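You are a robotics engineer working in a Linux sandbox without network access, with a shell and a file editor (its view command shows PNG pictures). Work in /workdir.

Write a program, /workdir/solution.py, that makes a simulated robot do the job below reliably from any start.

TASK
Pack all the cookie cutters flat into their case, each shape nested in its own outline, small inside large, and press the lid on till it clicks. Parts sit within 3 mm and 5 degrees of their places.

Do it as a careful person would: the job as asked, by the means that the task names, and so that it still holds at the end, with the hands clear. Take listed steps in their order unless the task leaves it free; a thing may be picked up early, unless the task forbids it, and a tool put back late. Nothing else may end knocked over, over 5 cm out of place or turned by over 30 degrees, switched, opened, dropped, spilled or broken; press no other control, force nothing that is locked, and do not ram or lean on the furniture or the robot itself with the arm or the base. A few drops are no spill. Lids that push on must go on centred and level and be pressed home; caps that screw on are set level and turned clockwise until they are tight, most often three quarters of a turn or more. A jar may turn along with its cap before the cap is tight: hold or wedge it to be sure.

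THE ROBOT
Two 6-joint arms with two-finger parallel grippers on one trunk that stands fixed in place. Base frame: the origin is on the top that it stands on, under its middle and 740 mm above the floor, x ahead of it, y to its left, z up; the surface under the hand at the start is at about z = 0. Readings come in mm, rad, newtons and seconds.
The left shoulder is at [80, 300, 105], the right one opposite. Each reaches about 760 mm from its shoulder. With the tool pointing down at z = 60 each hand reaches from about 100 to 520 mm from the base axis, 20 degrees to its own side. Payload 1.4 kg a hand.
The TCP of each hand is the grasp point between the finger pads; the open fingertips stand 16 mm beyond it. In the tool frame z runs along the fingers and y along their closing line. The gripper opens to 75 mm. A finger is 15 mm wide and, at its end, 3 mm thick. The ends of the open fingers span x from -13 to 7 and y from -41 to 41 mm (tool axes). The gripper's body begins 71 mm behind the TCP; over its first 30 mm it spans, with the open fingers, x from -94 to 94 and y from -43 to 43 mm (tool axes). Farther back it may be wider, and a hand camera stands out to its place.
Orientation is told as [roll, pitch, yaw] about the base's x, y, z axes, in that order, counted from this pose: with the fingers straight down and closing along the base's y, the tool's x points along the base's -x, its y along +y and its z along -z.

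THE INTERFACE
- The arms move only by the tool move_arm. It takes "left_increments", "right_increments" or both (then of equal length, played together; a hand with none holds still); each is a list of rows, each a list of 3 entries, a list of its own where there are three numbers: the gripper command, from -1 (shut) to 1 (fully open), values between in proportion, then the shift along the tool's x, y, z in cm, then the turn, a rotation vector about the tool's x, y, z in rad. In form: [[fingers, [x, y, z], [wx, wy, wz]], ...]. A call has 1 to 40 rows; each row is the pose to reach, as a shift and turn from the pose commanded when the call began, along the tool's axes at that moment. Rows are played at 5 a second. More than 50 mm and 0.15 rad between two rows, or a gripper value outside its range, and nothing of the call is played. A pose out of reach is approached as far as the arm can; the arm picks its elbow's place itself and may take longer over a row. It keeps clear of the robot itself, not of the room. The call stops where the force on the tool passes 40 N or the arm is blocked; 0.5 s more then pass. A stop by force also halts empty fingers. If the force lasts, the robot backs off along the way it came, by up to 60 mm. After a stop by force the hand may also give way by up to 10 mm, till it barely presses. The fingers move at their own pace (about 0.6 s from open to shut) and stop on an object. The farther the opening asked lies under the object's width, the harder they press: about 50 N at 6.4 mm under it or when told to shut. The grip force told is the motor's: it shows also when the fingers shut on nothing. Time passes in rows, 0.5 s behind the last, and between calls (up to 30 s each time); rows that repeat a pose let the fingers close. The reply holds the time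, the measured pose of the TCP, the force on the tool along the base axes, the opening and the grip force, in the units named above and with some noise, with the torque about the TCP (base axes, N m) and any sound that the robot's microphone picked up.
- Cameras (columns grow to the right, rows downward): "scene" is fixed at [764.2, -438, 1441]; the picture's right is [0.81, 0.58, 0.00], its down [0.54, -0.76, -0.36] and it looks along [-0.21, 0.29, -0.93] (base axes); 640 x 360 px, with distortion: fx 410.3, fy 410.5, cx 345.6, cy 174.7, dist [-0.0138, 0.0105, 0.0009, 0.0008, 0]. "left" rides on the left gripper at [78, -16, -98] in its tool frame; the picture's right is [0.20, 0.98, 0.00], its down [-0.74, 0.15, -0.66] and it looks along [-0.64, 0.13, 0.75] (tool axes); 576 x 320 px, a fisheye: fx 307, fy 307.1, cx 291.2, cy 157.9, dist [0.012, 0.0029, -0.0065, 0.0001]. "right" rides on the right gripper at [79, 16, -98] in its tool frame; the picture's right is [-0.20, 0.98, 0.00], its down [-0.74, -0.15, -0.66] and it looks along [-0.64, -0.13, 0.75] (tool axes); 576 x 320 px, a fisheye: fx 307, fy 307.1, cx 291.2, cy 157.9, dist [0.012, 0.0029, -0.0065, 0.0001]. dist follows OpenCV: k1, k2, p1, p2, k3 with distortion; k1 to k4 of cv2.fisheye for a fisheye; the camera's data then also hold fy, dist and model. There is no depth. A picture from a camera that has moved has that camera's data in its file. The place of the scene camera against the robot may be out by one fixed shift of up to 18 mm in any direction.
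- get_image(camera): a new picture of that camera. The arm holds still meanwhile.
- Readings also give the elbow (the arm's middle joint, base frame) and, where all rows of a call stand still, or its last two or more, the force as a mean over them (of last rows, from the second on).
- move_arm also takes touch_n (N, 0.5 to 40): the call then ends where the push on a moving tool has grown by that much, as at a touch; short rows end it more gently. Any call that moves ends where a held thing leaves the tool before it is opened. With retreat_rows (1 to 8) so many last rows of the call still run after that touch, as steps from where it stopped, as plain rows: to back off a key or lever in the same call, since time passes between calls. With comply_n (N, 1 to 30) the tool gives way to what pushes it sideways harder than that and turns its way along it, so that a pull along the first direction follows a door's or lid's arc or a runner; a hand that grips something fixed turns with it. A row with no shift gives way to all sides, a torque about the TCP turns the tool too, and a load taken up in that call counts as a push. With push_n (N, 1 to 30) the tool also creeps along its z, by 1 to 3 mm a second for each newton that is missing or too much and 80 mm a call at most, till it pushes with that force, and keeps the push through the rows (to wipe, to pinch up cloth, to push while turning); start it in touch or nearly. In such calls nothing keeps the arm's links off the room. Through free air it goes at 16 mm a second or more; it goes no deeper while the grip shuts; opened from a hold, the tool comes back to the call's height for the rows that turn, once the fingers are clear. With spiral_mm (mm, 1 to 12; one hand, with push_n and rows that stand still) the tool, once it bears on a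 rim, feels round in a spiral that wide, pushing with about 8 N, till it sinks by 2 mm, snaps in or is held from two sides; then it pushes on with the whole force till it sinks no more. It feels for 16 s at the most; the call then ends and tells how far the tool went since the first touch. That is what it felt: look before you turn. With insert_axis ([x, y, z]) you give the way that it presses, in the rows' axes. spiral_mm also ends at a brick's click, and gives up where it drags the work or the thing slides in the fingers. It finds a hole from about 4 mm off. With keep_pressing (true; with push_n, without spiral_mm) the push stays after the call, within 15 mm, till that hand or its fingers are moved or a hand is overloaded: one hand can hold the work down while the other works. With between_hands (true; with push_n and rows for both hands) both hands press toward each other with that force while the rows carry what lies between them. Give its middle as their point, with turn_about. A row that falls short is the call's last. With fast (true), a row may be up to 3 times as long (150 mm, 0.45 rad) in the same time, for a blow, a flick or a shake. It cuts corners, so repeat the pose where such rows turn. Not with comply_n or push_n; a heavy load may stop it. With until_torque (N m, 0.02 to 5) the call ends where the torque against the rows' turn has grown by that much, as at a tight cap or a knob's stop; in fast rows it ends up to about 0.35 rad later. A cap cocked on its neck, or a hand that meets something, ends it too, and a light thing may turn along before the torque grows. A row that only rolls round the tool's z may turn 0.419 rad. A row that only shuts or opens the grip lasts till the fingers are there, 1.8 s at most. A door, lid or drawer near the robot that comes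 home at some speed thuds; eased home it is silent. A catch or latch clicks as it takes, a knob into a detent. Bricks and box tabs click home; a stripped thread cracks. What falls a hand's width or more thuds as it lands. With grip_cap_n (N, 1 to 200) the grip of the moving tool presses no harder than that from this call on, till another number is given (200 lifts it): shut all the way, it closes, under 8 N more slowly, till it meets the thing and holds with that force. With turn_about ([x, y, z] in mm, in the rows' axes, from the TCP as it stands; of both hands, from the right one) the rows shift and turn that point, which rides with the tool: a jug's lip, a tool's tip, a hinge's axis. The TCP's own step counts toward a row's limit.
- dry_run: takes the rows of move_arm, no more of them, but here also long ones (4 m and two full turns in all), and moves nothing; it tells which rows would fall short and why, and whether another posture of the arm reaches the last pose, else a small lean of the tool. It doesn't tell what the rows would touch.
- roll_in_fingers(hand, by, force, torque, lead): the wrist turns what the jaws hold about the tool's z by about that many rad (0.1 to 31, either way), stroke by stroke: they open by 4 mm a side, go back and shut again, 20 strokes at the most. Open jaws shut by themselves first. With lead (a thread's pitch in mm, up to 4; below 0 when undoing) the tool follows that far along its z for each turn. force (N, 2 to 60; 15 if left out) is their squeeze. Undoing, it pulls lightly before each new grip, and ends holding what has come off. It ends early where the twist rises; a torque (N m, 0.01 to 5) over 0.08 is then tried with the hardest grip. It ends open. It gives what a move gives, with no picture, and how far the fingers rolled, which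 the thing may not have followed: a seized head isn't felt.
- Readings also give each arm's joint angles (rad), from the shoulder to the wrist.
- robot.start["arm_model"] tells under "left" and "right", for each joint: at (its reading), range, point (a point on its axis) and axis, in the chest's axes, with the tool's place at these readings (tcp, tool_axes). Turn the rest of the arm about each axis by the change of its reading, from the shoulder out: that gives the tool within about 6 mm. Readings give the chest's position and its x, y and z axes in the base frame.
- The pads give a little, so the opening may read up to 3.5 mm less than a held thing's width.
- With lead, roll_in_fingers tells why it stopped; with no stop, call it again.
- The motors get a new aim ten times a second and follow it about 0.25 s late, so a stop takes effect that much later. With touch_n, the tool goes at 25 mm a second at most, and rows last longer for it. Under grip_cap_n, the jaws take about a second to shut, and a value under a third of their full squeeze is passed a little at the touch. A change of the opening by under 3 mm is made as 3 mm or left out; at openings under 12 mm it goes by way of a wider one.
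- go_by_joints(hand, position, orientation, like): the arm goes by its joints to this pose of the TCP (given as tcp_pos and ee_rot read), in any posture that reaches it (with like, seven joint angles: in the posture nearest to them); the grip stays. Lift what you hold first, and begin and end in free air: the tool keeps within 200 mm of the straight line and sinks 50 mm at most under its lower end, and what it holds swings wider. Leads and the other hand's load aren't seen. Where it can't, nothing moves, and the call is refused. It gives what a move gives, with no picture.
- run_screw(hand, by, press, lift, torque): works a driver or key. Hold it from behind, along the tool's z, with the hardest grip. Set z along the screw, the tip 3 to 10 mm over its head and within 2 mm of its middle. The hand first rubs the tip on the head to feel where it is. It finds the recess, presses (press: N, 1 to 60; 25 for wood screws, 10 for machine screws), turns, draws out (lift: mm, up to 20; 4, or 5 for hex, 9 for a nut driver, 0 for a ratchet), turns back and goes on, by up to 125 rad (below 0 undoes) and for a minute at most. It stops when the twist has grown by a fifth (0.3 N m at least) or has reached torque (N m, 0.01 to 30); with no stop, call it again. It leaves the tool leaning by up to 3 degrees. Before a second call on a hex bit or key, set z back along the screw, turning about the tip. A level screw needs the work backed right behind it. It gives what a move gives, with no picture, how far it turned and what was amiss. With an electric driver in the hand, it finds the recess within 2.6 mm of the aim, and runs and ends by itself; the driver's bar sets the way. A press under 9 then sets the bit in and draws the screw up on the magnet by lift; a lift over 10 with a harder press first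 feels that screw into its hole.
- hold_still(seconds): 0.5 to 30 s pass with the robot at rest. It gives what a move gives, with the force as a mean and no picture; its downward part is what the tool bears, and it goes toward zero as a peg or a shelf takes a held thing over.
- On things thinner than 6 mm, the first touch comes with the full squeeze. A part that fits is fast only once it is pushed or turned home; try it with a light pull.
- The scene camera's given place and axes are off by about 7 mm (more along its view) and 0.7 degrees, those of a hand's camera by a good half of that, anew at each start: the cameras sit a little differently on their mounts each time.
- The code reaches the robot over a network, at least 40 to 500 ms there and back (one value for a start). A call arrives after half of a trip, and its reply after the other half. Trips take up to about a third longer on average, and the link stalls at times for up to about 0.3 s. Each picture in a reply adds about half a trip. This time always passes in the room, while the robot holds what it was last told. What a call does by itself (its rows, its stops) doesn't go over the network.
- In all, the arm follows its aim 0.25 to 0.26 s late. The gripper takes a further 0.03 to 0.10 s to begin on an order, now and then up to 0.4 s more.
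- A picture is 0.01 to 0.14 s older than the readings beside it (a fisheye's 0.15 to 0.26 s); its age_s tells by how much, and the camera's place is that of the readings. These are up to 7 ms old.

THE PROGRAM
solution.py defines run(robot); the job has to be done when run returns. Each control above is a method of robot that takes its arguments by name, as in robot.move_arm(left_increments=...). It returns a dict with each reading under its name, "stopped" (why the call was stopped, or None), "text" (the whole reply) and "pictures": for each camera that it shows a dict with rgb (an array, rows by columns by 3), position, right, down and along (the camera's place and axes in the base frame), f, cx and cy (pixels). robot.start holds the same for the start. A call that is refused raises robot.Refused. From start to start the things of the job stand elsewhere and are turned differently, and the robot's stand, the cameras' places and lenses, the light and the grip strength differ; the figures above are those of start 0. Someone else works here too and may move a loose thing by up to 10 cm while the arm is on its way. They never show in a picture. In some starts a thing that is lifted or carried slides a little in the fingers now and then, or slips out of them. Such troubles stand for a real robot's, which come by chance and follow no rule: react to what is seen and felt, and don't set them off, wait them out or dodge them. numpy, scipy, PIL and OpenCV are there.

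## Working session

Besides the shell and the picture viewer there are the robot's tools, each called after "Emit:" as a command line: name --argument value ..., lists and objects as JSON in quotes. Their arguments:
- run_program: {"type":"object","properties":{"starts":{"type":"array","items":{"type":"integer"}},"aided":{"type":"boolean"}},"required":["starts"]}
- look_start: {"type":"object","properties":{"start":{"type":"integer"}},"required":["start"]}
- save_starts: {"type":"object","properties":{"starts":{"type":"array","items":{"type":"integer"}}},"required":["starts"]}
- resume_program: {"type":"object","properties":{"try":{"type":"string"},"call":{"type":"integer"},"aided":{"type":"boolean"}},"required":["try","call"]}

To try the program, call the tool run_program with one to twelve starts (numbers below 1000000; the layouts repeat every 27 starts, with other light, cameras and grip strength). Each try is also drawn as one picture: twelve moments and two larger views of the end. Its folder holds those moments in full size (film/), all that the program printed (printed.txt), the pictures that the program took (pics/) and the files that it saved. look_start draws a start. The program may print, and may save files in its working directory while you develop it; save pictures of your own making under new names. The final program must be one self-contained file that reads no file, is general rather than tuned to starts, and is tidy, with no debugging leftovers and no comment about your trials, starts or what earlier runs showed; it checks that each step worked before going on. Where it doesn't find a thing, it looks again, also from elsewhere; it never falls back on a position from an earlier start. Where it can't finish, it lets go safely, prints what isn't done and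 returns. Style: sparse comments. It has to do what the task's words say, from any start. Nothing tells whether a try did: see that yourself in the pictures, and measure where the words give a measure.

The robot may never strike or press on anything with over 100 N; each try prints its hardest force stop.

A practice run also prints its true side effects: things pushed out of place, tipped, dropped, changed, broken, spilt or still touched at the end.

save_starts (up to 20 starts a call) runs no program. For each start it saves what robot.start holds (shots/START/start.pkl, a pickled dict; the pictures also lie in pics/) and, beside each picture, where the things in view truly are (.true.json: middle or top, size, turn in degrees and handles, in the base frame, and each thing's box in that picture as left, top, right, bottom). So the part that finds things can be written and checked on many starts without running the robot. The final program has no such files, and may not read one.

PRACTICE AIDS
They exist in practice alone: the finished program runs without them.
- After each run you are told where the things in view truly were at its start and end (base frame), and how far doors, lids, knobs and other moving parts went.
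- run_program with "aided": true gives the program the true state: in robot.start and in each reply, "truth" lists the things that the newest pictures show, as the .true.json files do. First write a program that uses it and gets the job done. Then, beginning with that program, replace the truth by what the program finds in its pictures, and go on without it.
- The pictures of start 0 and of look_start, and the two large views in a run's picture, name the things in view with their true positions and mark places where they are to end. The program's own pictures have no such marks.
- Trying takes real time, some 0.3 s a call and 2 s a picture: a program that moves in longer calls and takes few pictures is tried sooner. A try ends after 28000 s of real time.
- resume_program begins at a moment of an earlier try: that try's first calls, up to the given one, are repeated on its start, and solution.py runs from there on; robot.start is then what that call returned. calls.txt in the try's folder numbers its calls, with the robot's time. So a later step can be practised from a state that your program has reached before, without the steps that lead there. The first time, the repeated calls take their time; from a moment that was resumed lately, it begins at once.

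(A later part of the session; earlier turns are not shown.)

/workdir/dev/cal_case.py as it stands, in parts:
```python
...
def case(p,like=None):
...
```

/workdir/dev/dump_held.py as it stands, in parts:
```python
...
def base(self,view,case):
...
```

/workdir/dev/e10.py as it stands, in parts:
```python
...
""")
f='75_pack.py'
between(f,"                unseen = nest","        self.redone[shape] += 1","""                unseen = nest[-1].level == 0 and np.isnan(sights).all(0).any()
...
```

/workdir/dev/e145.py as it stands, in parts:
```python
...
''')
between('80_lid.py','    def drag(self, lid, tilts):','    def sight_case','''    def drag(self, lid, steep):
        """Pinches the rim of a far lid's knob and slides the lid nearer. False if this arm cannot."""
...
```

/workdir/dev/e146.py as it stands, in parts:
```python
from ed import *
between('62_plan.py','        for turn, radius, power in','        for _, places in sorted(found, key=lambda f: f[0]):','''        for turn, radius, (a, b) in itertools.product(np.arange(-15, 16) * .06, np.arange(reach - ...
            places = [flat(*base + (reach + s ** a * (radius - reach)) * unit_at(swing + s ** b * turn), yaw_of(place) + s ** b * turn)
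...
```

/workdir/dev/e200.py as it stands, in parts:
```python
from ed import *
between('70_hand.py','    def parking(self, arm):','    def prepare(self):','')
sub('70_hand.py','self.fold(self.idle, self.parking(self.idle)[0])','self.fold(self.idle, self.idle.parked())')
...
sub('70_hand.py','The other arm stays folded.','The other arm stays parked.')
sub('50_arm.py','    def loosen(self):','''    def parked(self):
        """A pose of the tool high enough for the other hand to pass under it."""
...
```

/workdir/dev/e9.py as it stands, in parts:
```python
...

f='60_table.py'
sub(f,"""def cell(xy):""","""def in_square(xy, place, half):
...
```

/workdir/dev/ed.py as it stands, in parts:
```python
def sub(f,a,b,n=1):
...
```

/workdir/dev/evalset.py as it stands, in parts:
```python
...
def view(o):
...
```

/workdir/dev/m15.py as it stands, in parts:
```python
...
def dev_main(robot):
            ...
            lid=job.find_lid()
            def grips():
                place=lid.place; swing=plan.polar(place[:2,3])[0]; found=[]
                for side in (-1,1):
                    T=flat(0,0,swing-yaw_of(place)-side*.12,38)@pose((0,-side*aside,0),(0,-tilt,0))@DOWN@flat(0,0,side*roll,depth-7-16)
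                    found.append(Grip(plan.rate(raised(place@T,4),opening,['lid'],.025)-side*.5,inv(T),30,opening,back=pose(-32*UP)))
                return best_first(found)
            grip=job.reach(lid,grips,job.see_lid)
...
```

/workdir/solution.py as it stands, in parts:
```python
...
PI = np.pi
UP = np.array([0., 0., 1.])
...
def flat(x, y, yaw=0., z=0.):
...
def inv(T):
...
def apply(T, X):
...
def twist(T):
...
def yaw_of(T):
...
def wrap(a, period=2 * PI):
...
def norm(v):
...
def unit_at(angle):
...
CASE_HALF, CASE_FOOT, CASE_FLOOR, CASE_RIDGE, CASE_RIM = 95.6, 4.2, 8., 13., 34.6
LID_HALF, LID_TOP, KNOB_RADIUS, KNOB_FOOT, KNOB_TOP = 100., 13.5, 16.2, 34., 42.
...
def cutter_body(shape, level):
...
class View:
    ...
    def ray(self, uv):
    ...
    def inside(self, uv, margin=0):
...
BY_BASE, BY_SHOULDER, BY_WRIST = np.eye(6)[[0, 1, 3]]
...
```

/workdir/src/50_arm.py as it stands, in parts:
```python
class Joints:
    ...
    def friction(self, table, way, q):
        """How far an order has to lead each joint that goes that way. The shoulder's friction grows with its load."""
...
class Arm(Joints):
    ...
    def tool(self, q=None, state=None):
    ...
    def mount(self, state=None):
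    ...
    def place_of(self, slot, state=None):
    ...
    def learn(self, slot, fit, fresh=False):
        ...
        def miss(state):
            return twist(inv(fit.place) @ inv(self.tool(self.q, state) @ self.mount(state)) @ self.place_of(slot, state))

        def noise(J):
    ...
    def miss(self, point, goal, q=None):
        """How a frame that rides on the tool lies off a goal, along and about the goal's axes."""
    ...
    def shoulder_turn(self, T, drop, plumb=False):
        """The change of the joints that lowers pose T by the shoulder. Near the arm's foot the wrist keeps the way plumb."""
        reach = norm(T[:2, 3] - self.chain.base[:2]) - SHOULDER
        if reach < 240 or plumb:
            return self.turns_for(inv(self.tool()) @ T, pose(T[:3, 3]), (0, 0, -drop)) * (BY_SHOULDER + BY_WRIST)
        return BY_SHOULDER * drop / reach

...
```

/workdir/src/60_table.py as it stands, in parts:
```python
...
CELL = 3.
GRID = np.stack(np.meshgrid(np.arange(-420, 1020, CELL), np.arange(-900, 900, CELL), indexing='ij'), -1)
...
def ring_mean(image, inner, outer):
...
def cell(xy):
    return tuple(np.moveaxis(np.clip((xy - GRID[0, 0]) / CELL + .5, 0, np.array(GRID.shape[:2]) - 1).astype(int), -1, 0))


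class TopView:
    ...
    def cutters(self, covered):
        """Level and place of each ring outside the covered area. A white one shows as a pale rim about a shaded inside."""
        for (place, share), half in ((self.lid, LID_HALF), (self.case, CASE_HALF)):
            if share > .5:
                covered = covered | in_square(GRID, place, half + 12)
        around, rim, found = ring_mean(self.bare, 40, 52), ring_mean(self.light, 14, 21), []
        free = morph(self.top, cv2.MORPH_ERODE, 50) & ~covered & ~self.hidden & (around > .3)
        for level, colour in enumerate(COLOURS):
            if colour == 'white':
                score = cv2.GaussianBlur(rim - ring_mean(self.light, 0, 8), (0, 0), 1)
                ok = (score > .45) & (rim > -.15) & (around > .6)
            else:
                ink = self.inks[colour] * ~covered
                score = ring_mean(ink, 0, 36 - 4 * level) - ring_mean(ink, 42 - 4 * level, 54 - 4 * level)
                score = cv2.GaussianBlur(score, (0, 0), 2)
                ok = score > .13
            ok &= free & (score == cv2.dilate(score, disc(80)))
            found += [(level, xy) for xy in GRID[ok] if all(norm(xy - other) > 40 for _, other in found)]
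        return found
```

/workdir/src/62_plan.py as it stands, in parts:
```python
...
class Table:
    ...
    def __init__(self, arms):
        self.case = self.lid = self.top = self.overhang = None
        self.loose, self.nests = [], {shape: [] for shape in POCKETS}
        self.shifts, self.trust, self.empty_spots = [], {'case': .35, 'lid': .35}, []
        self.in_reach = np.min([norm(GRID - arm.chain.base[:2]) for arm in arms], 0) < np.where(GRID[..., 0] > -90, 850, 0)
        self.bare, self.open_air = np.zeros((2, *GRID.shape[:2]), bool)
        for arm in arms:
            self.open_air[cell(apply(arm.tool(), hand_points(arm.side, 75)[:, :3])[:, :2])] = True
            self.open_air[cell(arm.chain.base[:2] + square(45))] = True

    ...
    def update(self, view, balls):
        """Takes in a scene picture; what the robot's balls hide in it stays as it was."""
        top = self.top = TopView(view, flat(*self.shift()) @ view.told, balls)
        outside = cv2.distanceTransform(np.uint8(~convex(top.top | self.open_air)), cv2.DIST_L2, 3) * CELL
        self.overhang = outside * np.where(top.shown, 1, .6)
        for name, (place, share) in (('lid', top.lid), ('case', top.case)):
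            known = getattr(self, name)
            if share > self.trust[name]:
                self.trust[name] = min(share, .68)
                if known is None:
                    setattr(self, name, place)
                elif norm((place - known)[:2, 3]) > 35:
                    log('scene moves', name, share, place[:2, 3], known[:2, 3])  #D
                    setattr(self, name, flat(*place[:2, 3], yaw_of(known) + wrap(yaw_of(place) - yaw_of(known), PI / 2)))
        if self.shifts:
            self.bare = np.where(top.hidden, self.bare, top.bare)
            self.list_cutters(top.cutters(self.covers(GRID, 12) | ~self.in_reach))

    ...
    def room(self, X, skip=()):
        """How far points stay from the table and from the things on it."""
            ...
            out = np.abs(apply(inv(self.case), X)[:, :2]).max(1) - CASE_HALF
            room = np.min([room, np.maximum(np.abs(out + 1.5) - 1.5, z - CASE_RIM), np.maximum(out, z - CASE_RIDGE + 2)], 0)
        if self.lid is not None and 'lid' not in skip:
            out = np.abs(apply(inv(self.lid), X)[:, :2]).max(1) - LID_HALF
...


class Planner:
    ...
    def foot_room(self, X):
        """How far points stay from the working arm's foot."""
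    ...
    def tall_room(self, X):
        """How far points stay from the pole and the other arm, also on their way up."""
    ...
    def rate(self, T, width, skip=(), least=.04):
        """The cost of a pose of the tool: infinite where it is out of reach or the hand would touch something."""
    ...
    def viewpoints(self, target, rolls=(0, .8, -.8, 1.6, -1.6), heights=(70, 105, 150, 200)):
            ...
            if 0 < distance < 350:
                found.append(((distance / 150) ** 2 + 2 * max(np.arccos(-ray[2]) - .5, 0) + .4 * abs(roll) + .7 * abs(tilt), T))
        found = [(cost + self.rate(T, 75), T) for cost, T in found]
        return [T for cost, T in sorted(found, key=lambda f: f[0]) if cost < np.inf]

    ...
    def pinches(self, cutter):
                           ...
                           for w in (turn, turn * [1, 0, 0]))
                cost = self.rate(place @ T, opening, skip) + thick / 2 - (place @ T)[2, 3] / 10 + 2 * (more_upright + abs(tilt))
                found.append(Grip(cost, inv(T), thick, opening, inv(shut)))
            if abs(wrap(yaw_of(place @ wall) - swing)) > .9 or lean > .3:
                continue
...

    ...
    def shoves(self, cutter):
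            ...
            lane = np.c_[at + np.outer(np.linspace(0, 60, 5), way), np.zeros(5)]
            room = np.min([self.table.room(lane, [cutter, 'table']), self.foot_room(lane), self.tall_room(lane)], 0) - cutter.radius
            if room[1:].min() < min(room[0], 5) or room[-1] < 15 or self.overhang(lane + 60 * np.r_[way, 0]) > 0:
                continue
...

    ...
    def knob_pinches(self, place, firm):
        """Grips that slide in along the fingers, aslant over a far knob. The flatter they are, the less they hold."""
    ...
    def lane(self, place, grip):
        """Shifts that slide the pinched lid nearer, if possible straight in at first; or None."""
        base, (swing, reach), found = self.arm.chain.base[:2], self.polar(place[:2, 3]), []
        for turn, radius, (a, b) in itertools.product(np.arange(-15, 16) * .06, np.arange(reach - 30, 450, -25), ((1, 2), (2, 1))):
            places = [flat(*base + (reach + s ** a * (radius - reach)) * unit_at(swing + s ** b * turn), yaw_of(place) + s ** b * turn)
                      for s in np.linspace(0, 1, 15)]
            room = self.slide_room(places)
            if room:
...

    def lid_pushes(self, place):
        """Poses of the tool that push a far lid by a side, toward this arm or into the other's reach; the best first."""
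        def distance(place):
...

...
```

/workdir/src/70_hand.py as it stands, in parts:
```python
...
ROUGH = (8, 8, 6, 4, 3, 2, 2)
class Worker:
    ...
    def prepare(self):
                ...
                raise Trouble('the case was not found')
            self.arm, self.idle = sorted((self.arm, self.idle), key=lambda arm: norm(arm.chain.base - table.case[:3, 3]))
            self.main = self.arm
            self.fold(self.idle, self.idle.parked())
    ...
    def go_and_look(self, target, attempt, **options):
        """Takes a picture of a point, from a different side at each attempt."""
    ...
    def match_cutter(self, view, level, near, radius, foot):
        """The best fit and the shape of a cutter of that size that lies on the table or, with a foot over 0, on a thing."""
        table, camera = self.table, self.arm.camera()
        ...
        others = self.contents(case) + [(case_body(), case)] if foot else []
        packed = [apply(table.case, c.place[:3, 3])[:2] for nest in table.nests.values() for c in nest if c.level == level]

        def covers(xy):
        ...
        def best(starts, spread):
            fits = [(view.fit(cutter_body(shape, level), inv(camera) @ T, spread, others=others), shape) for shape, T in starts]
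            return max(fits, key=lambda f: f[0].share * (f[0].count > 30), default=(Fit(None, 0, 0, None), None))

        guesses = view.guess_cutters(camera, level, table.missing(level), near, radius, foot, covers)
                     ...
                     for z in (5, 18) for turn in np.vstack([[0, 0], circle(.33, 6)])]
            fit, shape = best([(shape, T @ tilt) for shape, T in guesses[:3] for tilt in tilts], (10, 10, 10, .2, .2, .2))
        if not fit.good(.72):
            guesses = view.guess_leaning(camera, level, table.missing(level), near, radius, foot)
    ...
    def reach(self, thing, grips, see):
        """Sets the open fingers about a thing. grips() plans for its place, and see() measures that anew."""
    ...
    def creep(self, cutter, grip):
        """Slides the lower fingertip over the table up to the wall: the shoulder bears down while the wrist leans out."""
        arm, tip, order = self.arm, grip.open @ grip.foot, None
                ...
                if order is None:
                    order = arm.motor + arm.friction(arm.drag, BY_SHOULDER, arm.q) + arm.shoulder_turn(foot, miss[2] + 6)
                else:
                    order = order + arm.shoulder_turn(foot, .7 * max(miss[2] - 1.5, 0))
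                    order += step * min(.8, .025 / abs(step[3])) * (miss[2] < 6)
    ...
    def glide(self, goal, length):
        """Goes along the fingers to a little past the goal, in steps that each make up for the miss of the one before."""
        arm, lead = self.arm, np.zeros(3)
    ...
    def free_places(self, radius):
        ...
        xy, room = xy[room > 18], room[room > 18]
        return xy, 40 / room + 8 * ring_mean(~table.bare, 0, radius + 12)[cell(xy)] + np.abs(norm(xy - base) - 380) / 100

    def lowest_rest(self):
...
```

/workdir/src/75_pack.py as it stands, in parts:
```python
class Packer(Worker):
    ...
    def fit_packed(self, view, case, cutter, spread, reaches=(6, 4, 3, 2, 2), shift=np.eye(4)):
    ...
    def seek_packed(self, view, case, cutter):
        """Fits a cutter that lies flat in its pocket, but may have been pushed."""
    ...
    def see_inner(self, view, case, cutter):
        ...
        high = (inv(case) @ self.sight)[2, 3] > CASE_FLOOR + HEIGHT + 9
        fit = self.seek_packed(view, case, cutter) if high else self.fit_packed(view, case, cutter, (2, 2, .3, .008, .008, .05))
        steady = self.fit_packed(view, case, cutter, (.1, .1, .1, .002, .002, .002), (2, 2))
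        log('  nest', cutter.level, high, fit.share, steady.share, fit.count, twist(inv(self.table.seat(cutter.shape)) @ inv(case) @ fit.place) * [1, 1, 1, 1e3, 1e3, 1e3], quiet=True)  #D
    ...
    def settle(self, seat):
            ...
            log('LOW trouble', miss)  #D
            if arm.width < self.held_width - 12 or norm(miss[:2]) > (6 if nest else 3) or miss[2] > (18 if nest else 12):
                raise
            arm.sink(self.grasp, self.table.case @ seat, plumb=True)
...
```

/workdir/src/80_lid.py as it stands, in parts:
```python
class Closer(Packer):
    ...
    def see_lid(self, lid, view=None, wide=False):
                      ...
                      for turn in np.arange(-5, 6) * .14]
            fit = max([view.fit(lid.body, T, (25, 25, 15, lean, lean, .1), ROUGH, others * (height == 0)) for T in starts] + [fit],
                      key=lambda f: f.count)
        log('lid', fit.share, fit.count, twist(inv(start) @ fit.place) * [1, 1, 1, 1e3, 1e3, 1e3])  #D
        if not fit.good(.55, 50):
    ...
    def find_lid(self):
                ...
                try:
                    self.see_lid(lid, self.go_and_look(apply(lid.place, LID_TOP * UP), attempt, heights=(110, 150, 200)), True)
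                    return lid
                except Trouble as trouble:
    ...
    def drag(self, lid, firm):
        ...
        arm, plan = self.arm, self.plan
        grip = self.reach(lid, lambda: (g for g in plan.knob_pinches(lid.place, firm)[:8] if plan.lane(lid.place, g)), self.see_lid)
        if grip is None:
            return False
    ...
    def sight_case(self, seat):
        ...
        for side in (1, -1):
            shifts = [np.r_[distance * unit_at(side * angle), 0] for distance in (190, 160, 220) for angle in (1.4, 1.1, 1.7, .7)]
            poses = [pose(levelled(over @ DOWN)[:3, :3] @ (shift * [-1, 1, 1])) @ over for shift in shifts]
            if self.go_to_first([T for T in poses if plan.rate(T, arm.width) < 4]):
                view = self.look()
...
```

```bash
cd /workdir/dev; cat > e201.py <<'E'
from ed import *
sub('50_arm.py','''            return twist(inv(fit.place) @ inv(self.tool(self.q, state) @ self.mount(state)) @ self.place_of(slot, state))
''','''            camera = self.tool(self.q, state) @ self.mount(state)
            return twist(inv(camera @ fit.place) @ self.place_of(slot, state))
''')
sub('50_arm.py','The change of the joints that lowers pose T by the shoulder. Near the arm\'s foot the wrist keeps the way plumb.','Joint changes that lower pose T by the shoulder. Near the arm\'s foot the wrist keeps the way plumb.')
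sub('60_table.py','''    return tuple(np.moveaxis(np.clip((xy - GRID[0, 0]) / CELL + .5, 0, np.array(GRID.shape[:2]) - 1).astype(int), -1, 0))
''','''    index = np.clip((xy - GRID[0, 0]) / CELL + .5, 0, np.array(GRID.shape[:2]) - 1)
    return tuple(np.moveaxis(index.astype(int), -1, 0))
''')
sub('60_table.py','Level and place of each ring outside the covered area. A white one shows as a pale rim about a shaded inside.','Level and place of each uncovered ring. A white one shows as a pale rim about a shaded inside.')
sub('62_plan.py','''        self.in_reach = np.min([norm(GRID - arm.chain.base[:2]) for arm in arms], 0) < np.where(GRID[..., 0] > -90, 850, 0)
''','''        distance = np.min([norm(GRID - arm.chain.base[:2]) for arm in arms], 0)
        self.in_reach = (distance < 850) & (GRID[..., 0] > -90)
''')
sub('62_plan.py','''                    setattr(self, name, flat(*place[:2, 3], yaw_of(known) + wrap(yaw_of(place) - yaw_of(known), PI / 2)))
''','''                    turn = wrap(yaw_of(place) - yaw_of(known), PI / 2)
                    setattr(self, name, flat(*place[:2, 3], yaw_of(known) + turn))
''')
sub('62_plan.py','''            room = np.min([room, np.maximum(np.abs(out + 1.5) - 1.5, z - CASE_RIM), np.maximum(out, z - CASE_RIDGE + 2)], 0)
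''','''            walls, floor = np.maximum(np.abs(out + 1.5) - 1.5, z - CASE_RIM), np.maximum(out, z - CASE_RIDGE + 2)
            room = np.min([room, walls, floor], 0)
''')
sub('62_plan.py','''                found.append(((distance / 150) ** 2 + 2 * max(np.arccos(-ray[2]) - .5, 0) + .4 * abs(roll) + .7 * abs(tilt), T))
''','''                slant = max(np.arccos(-ray[2]) - .5, 0)
                found.append(((distance / 150) ** 2 + 2 * slant + .4 * abs(roll) + .7 * abs(tilt), T))
''')
sub('62_plan.py','''                cost = self.rate(place @ T, opening, skip) + thick / 2 - (place @ T)[2, 3] / 10 + 2 * (more_upright + abs(tilt))
''','''                cost = self.rate(place @ T, opening, skip) + thick / 2 - (place @ T)[2, 3] / 10
                cost += 2 * (more_upright + abs(tilt))
''')
sub('62_plan.py','''            room = np.min([self.table.room(lane, [cutter, 'table']), self.foot_room(lane), self.tall_room(lane)], 0) - cutter.radius
''','''            rooms = self.table.room(lane, [cutter, 'table']), self.foot_room(lane), self.tall_room(lane)
            room = np.min(rooms, 0) - cutter.radius
''')
sub('62_plan.py','''        for turn, radius, (a, b) in itertools.product(np.arange(-15, 16) * .06, np.arange(reach - 30, 450, -25), ((1, 2), (2, 1))):
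            places = [flat(*base + (reach + s ** a * (radius - reach)) * unit_at(swing + s ** b * turn), yaw_of(place) + s ** b * turn)
                      for s in np.linspace(0, 1, 15)]
''','''        turns, radii = np.arange(-15, 16) * .06, np.arange(reach - 30, 450, -25)
        for turn, radius, (a, b) in itertools.product(turns, radii, ((1, 2), (2, 1))):
            stops = [(reach + s ** a * (radius - reach), s ** b * turn) for s in np.linspace(0, 1, 15)]
            places = [flat(*base + r * unit_at(swing + angle), yaw_of(place) + angle) for r, angle in stops]
''')
sub('62_plan.py',"Poses of the tool that push a far lid by a side, toward this arm or into the other's reach; the best first.","Tool poses that push a far lid by a side, toward this arm or into the other's reach; the best first.")
sub('70_hand.py','''            self.arm, self.idle = sorted((self.arm, self.idle), key=lambda arm: norm(arm.chain.base - table.case[:3, 3]))
''','''            at = table.case[:3, 3]
            self.arm, self.idle = sorted((self.arm, self.idle), key=lambda arm: norm(arm.chain.base - at))
''')
sub('70_hand.py','The best fit and the shape of a cutter of that size that lies on the table or, with a foot over 0, on a thing.','The best fit and shape for a cutter of that size on the table or, with a foot over 0, on a thing.')
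sub('70_hand.py','''        packed = [apply(table.case, c.place[:3, 3])[:2] for nest in table.nests.values() for c in nest if c.level == level]
''','''        packed = [(table.case @ c.place)[:2, 3] for nest in table.nests.values() for c in nest if c.level == level]
''')
sub('70_hand.py','''            fits = [(view.fit(cutter_body(shape, level), inv(camera) @ T, spread, others=others), shape) for shape, T in starts]
''','''            fits = [(view.fit(cutter_body(shape, level), inv(camera) @ T, spread, others=others), shape)
                    for shape, T in starts]
''')
sub('70_hand.py','''            fit, shape = best([(shape, T @ tilt) for shape, T in guesses[:3] for tilt in tilts], (10, 10, 10, .2, .2, .2))
''','''            guesses = [(shape, T @ tilt) for shape, T in guesses[:3] for tilt in tilts]
            fit, shape = best(guesses, (10, 10, 10, .2, .2, .2))
''')
sub('70_hand.py','Slides the lower fingertip over the table up to the wall: the shoulder bears down while the wrist leans out.','Slides the lower fingertip up to the wall: the shoulder bears down while the wrist leans out.')
sub('70_hand.py','''                    order = arm.motor + arm.friction(arm.drag, BY_SHOULDER, arm.q) + arm.shoulder_turn(foot, miss[2] + 6)
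''','''                    order = arm.motor + arm.friction(arm.drag, BY_SHOULDER, arm.q)
                    order += arm.shoulder_turn(foot, miss[2] + 6)
''')
sub('70_hand.py','Goes along the fingers to a little past the goal, in steps that each make up for the miss of the one before.','Goes along the fingers to a little past the goal; each step makes up for the miss of the one before.')
sub('70_hand.py','''        return xy, 40 / room + 8 * ring_mean(~table.bare, 0, radius + 12)[cell(xy)] + np.abs(norm(xy - base) - 380) / 100
''','''        unseen = ring_mean(~table.bare, 0, radius + 12)[cell(xy)]
        return xy, 40 / room + 8 * unseen + np.abs(norm(xy - base) - 380) / 100
''')
sub('75_pack.py','''        fit = self.seek_packed(view, case, cutter) if high else self.fit_packed(view, case, cutter, (2, 2, .3, .008, .008, .05))
''','''        spread = (2, 2, .3, .008, .008, .05)
        fit = self.seek_packed(view, case, cutter) if high else self.fit_packed(view, case, cutter, spread)
''')
sub('75_pack.py','''            if arm.width < self.held_width - 12 or norm(miss[:2]) > (6 if nest else 3) or miss[2] > (18 if nest else 12):
''','''            aside, over = (6, 18) if nest else (3, 12)
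            if arm.width < self.held_width - 12 or norm(miss[:2]) > aside or miss[2] > over:
''')
sub('80_lid.py','''            fit = max([view.fit(lid.body, T, (25, 25, 15, lean, lean, .1), ROUGH, others * (height == 0)) for T in starts] + [fit],
                      key=lambda f: f.count)
''','''            fits = [view.fit(lid.body, T, (25, 25, 15, lean, lean, .1), ROUGH, others * (height == 0)) for T in starts]
            fit = max(fits + [fit], key=lambda f: f.count)
''')
sub('80_lid.py','''                    self.see_lid(lid, self.go_and_look(apply(lid.place, LID_TOP * UP), attempt, heights=(110, 150, 200)), True)
''','''                    view = self.go_and_look(apply(lid.place, LID_TOP * UP), attempt, heights=(110, 150, 200))
                    self.see_lid(lid, view, wide=True)
''')
sub('80_lid.py','''        grip = self.reach(lid, lambda: (g for g in plan.knob_pinches(lid.place, firm)[:8] if plan.lane(lid.place, g)), self.see_lid)
''','''
        def grips():
            return (grip for grip in plan.knob_pinches(lid.place, firm)[:8] if plan.lane(lid.place, grip))

        grip = self.reach(lid, grips, self.see_lid)
''')
sub('80_lid.py','''            shifts = [np.r_[distance * unit_at(side * angle), 0] for distance in (190, 160, 220) for angle in (1.4, 1.1, 1.7, .7)]
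''','''            shifts = [np.r_[distance * unit_at(side * angle), 0]
                      for distance in (190, 160, 220) for angle in (1.4, 1.1, 1.7, .7)]
''')
E
PYTHONPATH=. python3 e201.py; cd ..; python3 dev/strip.py; n=$(grep -n "^class Grip" solution.py | cut -d: -f1); sed -n "960,$((n+160))p" solution.py
```

```text
2578 lines; >120: 0 longest 120
        self.case = self.find_square(ramp(light + 2 * red, .12, .3) * ramp(-red, -.55, -.4), CASE_HALF)

    def find_square(self, ink, half):
        """The pose of the square of that size that the ink fills best, and how well it does."""
        ink = np.where(self.hidden, .3, ink * self.top).astype(np.float32)
        span = np.arange(-54, 55) * CELL
        local, best = np.stack(np.meshgrid(span, span, indexing='ij'), -1), (None, 0.)
        for yaw in np.arange(0, PI / 2, PI / 48):
            size = np.abs(local @ flat(0, 0, yaw)[:2, :2]).max(-1) - half
            inside, outside = size < 0, (size >= 0) & (size < 18)
            score = cv2.filter2D(ink, -1, np.float32(inside / inside.sum() - .6 * outside / outside.sum()))
            if score.max() > best[1]:
                best = flat(*GRID.reshape(-1, 2)[score.argmax()], yaw), score.max()
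        return best

    def cutters(self, covered):
        """Level and place of each uncovered ring. A white one shows as a pale rim about a shaded inside."""
        for (place, share), half in ((self.lid, LID_HALF), (self.case, CASE_HALF)):
            if share > .5:
                covered = covered | in_square(GRID, place, half + 12)
        around, rim, found = ring_mean(self.bare, 40, 52), ring_mean(self.light, 14, 21), []
        free = morph(self.top, cv2.MORPH_ERODE, 50) & ~covered & ~self.hidden & (around > .3)
        for level, colour in enumerate(COLOURS):
            if colour == 'white':
                score = cv2.GaussianBlur(rim - ring_mean(self.light, 0, 8), (0, 0), 1)
                ok = (score > .45) & (rim > -.15) & (around > .6)
            else:
                ink = self.inks[colour] * ~covered
                score = ring_mean(ink, 0, 36 - 4 * level) - ring_mean(ink, 42 - 4 * level, 54 - 4 * level)
                score = cv2.GaussianBlur(score, (0, 0), 2)
                ok = score > .13
            ok &= free & (score == cv2.dilate(score, disc(80)))
            found += [(level, xy) for xy in GRID[ok] if all(norm(xy - other) > 40 for _, other in found)]
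        return found


# ---------------------------------------------------------------- what stands where

POLE = np.array([[15 - .28 * z, 0, z, 42 if z < 50 else 31] for z in range(0, 900, 20)])
PAD = pose((-2, 0, 12))
GRIP_HEIGHT = 14.


def hand_pose(x, y, z, yaw, tilt, roll=0.):
    """The tool with the middle of its pads at x, y, z, its fingers leaning toward the yaw."""
    return flat(x, y, yaw, z) @ pose(turn=(0, -tilt, 0)) @ flat(0, 0, roll) @ DOWN @ inv(PAD)


@functools.lru_cache(None)
def spans(shape, level):
    """Where the pads can go on a cutter's outside, closing along y, and the width there."""
    P = dense(outline_of(shape, level), 40)
    middle, first, count = {'star': (0, 0, 10), 'heart': (-2.64, PI / 4, 4),
                            'round': (0, 0, 24), 'square': (0, 0, 4)}[shape]
    found = []
    for yaw in first + np.arange(count) * 2 * PI / count:
        T = flat(0, middle, yaw)
        x, y = ((P - T[:2, 3]) @ T[:2, :2]).T
        y = y[np.abs(x) < 7.5]
        found.append((T @ flat(0, (y.max() + y.min()) / 2), y.max() - y.min()))
    return found


@functools.lru_cache(None)
def bites(shape, level):
    """Where the pads can go on one wall, closing along x from its outside in, and its thickness under them."""
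    P, found = outline_of(shape, level), []
    edges, inward = np.roll(P, -1, 0) - P, grown(P, -1) - P
    long = norm(edges) > 22
    for at, way in zip(np.r_[P, (P + edges / 2)[long]], np.r_[inward, edges[long, ::-1] * [-1, 1]]):
        T = flat(*at, np.arctan2(way[1], way[0]))
        x, y = ((np.r_[dense(P, 40), dense(grown(P, -WALL), 40)] - at) @ T[:2, :2]).T
        x = x[(np.abs(y) < 6.6) & (x < 15)]
        if np.ptp(x) < 6.5:
            found.append((T @ flat(x.min(), 0), np.ptp(x)))
    return found


@functools.lru_cache(None)
def hand_points(side, width):
    """Points on the hand in the tool's frame, each with the room that it wants."""
    rows = []
    for z in (16, 11, 6, 0, -7, -15, -26, -38, -50, -64):
        back, front, thick = (np.interp(-z, -FINGER[:, 0], FINGER[:, k]) for k in (1, 2, 3))
        rows += [(x, way * (width / 2 + y), z, 2.5 + max(-z, 0) / 16)
                 for x in np.linspace(back, front, 3 + (z < -20) * 2) for y in (0, thick + .8) for way in (-1, 1)]
    rows += [(x, y, z, 6) for x in np.linspace(-94, 15, 7) for y in np.linspace(-43, 43, 5) for z in (-71, -101)
             if abs(y) > 40 or x in (-94, 15)]
    aside = 17.5 if side == 'right' else -17.5
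    return np.array(rows + [(86, aside, -107, 23), (55, aside / 2, -115, 18), (-44, 0, -130, 45), (-44, 0, -166, 45)])


class Grip:
    """A way to take a thing: its pose in the tool's frame before and after the fingers shut.

    The tool comes down at an offset, back, from the first of these. For a far cutter,
    foot is the place on its wall that the lower fingertip then creeps up to.
    """

    def __init__(self, cost, before, width, opening, after=None, back=np.eye(4), foot=None):
        self.cost, self.width, self.opening, self.back, self.foot = cost, width, min(opening, 75.), back, foot
        self.open, self.shut = before, before if after is None else after


def best_first(grips):
    return sorted((grip for grip in grips if grip.cost < np.inf), key=lambda grip: grip.cost)[:30]


class Cutter:
    """A cutter; its shape is known once a hand's camera has seen it."""

    def __init__(self, level, place, shape=None):
        self.level, self.place, self.shape, self.faulty = level, place, shape, False

    @property
    def body(self):
        return cutter_body(self.shape, self.level)

    @property
    def outline(self):
        return outline_of(self.shape, self.level)

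    @property
    def radius(self):
        return norm(self.outline).max() if self.shape else 39 - 4.5 * self.level

    @property
    def on_side(self):
        return tilt_of(self.place) > 1

    def swap_ends(self):
        self.place = self.place @ pose(HEIGHT * UP, (0, PI, 0))

    def __str__(self):
        return f'{SIZES[self.level]} {self.shape or COLOURS[self.level]} cutter'


class Lid:
    shape, radius = 'lid', LID_HALF * 2 ** .5
    outline = dense(square(LID_HALF), 8)

    def __init__(self, place):
        self.place, self.body = place, lid_body()

    def __str__(self):
        return 'lid'


class Table:
    """The things on the table. Packed cutters are told in the case's frame, from the innermost on."""

    def __init__(self, arms):
        self.case = self.lid = self.top = self.overhang = None
        self.loose, self.nests = [], {shape: [] for shape in POCKETS}
        self.shifts, self.trust, self.empty_spots = [], {'case': .35, 'lid': .35}, []
        distance = np.min([norm(GRID - arm.chain.base[:2]) for arm in arms], 0)
        self.in_reach = (distance < 850) & (GRID[..., 0] > -90)
        self.bare, self.open_air = np.zeros((2, *GRID.shape[:2]), bool)
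        for arm in arms:
            self.open_air[cell(apply(arm.tool(), hand_points(arm.side, 75)[:, :3])[:, :2])] = True
            self.open_air[cell(arm.chain.base[:2] + square(45))] = True

    def shift(self):
        """How far the scene camera stands off its told place, as the working arm sees it."""
        return np.median(self.shifts, axis=0) if self.shifts else np.zeros(2)

    def shift_by(self, step):
        self.shifts = [self.shift() + step]
        self.lid = None if self.lid is None else flat(*step) @ self.lid
        for cutter in self.loose + self.empty_spots:
            cutter.place, cutter.shape = flat(*step) @ cutter.place, None

    def refine_shift(self, miss):
        before = self.shift()
        self.shifts.append(before + miss)
        self.lid = None if self.lid is None else flat(*self.shift() - before) @ self.lid

    def covers(self, xy, margin=0.):
        covered = np.zeros(xy.shape[:-1], bool)
        for place, half in ((self.lid, LID_HALF), (self.case, CASE_HALF)):
            if place is not None:
                covered |= in_square(xy, place, half + margin)
        return covered

    def update(self, view, balls):
        """Takes in a scene picture; what the robot's balls hide in it stays as it was."""
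        top = self.top = TopView(view, flat(*self.shift()) @ view.told, balls)
        outside = cv2.distanceTransform(np.uint8(~convex(top.top | self.open_air)), cv2.DIST_L2, 3) * CELL
        self.overhang = outside * np.where(top.shown, 1, .6)
        for name, (place, share) in (('lid', top.lid), ('case', top.case)):
            known = getattr(self, name)
            if share > self.trust[name]:
                self.trust[name] = min(share, .68)
                if known is None:
                    setattr(self, name, place)
                elif norm((place - known)[:2, 3]) > 35:
                    turn = wrap(yaw_of(place) - yaw_of(known), PI / 2)
                    setattr(self, name, flat(*place[:2, 3], yaw_of(known) + turn))
        if self.shifts:
            self.bare = np.where(top.hidden, self.bare, top.bare)
            self.list_cutters(top.cutters(self.covers(GRID, 12) | ~self.in_reach))

    def list_cutters(self, spots):
        empty, kept = morph(self.top.bare, cv2.MORPH_ERODE, 30) & ~self.top.hidden, []
        for cutter in self.loose:
            at = cutter.place[:2, 3]
            same = [spot for spot in spots if spot[0] == cutter.level and norm(spot[1] - at) < 36]
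            if same and not cutter.shape:
                cutter.place = flat(*same[0][1])
            spots = [spot for spot in spots if all(spot is not other for other in same)]
            if same or not empty[cell(at)]:
                kept.append(cutter)
        kept += [Cutter(level, flat(*xy)) for level, xy in spots
                 if not any(c.level == level and norm(c.place[:2, 3] - xy) < 25 for c in self.empty_spots)]
        self.loose = [cutter for cutter in kept if self.missing(cutter.level)]

    def add(self, thing, place):
        thing.place = place
        if thing.shape == 'lid':
            self.lid = place
        else:
            self.loose.append(thing)

    def remove(self, thing):
        if thing.shape == 'lid':
            self.lid = None
        else:
            self.loose = [cutter for cutter in self.loose if cutter is not thing]

    def missing(self, level):
        """The shapes of that size that are still to be packed."""
        return [shape for shape, nest in self.nests.items()
                if (level < 3 or shape == 'round') and all(cutter.level != level for cutter in nest)]

    def due(self, cutter):
        """Whether all the smaller ones of its shape are well packed."""
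        return not (any(cutter.shape in self.missing(level) for level in range(cutter.level + 1, 4))
                    or any(inner.faulty for inner in self.nests[cutter.shape]))

    def unpack(self, shape):
        """Counts the outermost cutter of a nest as loose again."""
        cutter = self.nests[shape].pop()
        cutter.faulty = False
        self.add(cutter, self.case @ cutter.place)
        return cutter

    def seat(self, shape, turns=0):
        return flat(*POCKETS[shape], turns * 2 * PI / SYMMETRY[shape], CASE_FLOOR)

    def under(self, cutter, place):
        """The cutter and what it surrounds at that place."""
        inside = [c for c in self.loose if c.level > cutter.level and norm((c.place - place)[:2, 3]) < 8]
        in_pocket = norm((place - self.case @ self.seat(cutter.shape))[:2, 3]) < 8
```

```bash
cd /workdir; cp solution.py dev/final_073.py; cp -r src src_bak_073
```

```text
(no output)
```

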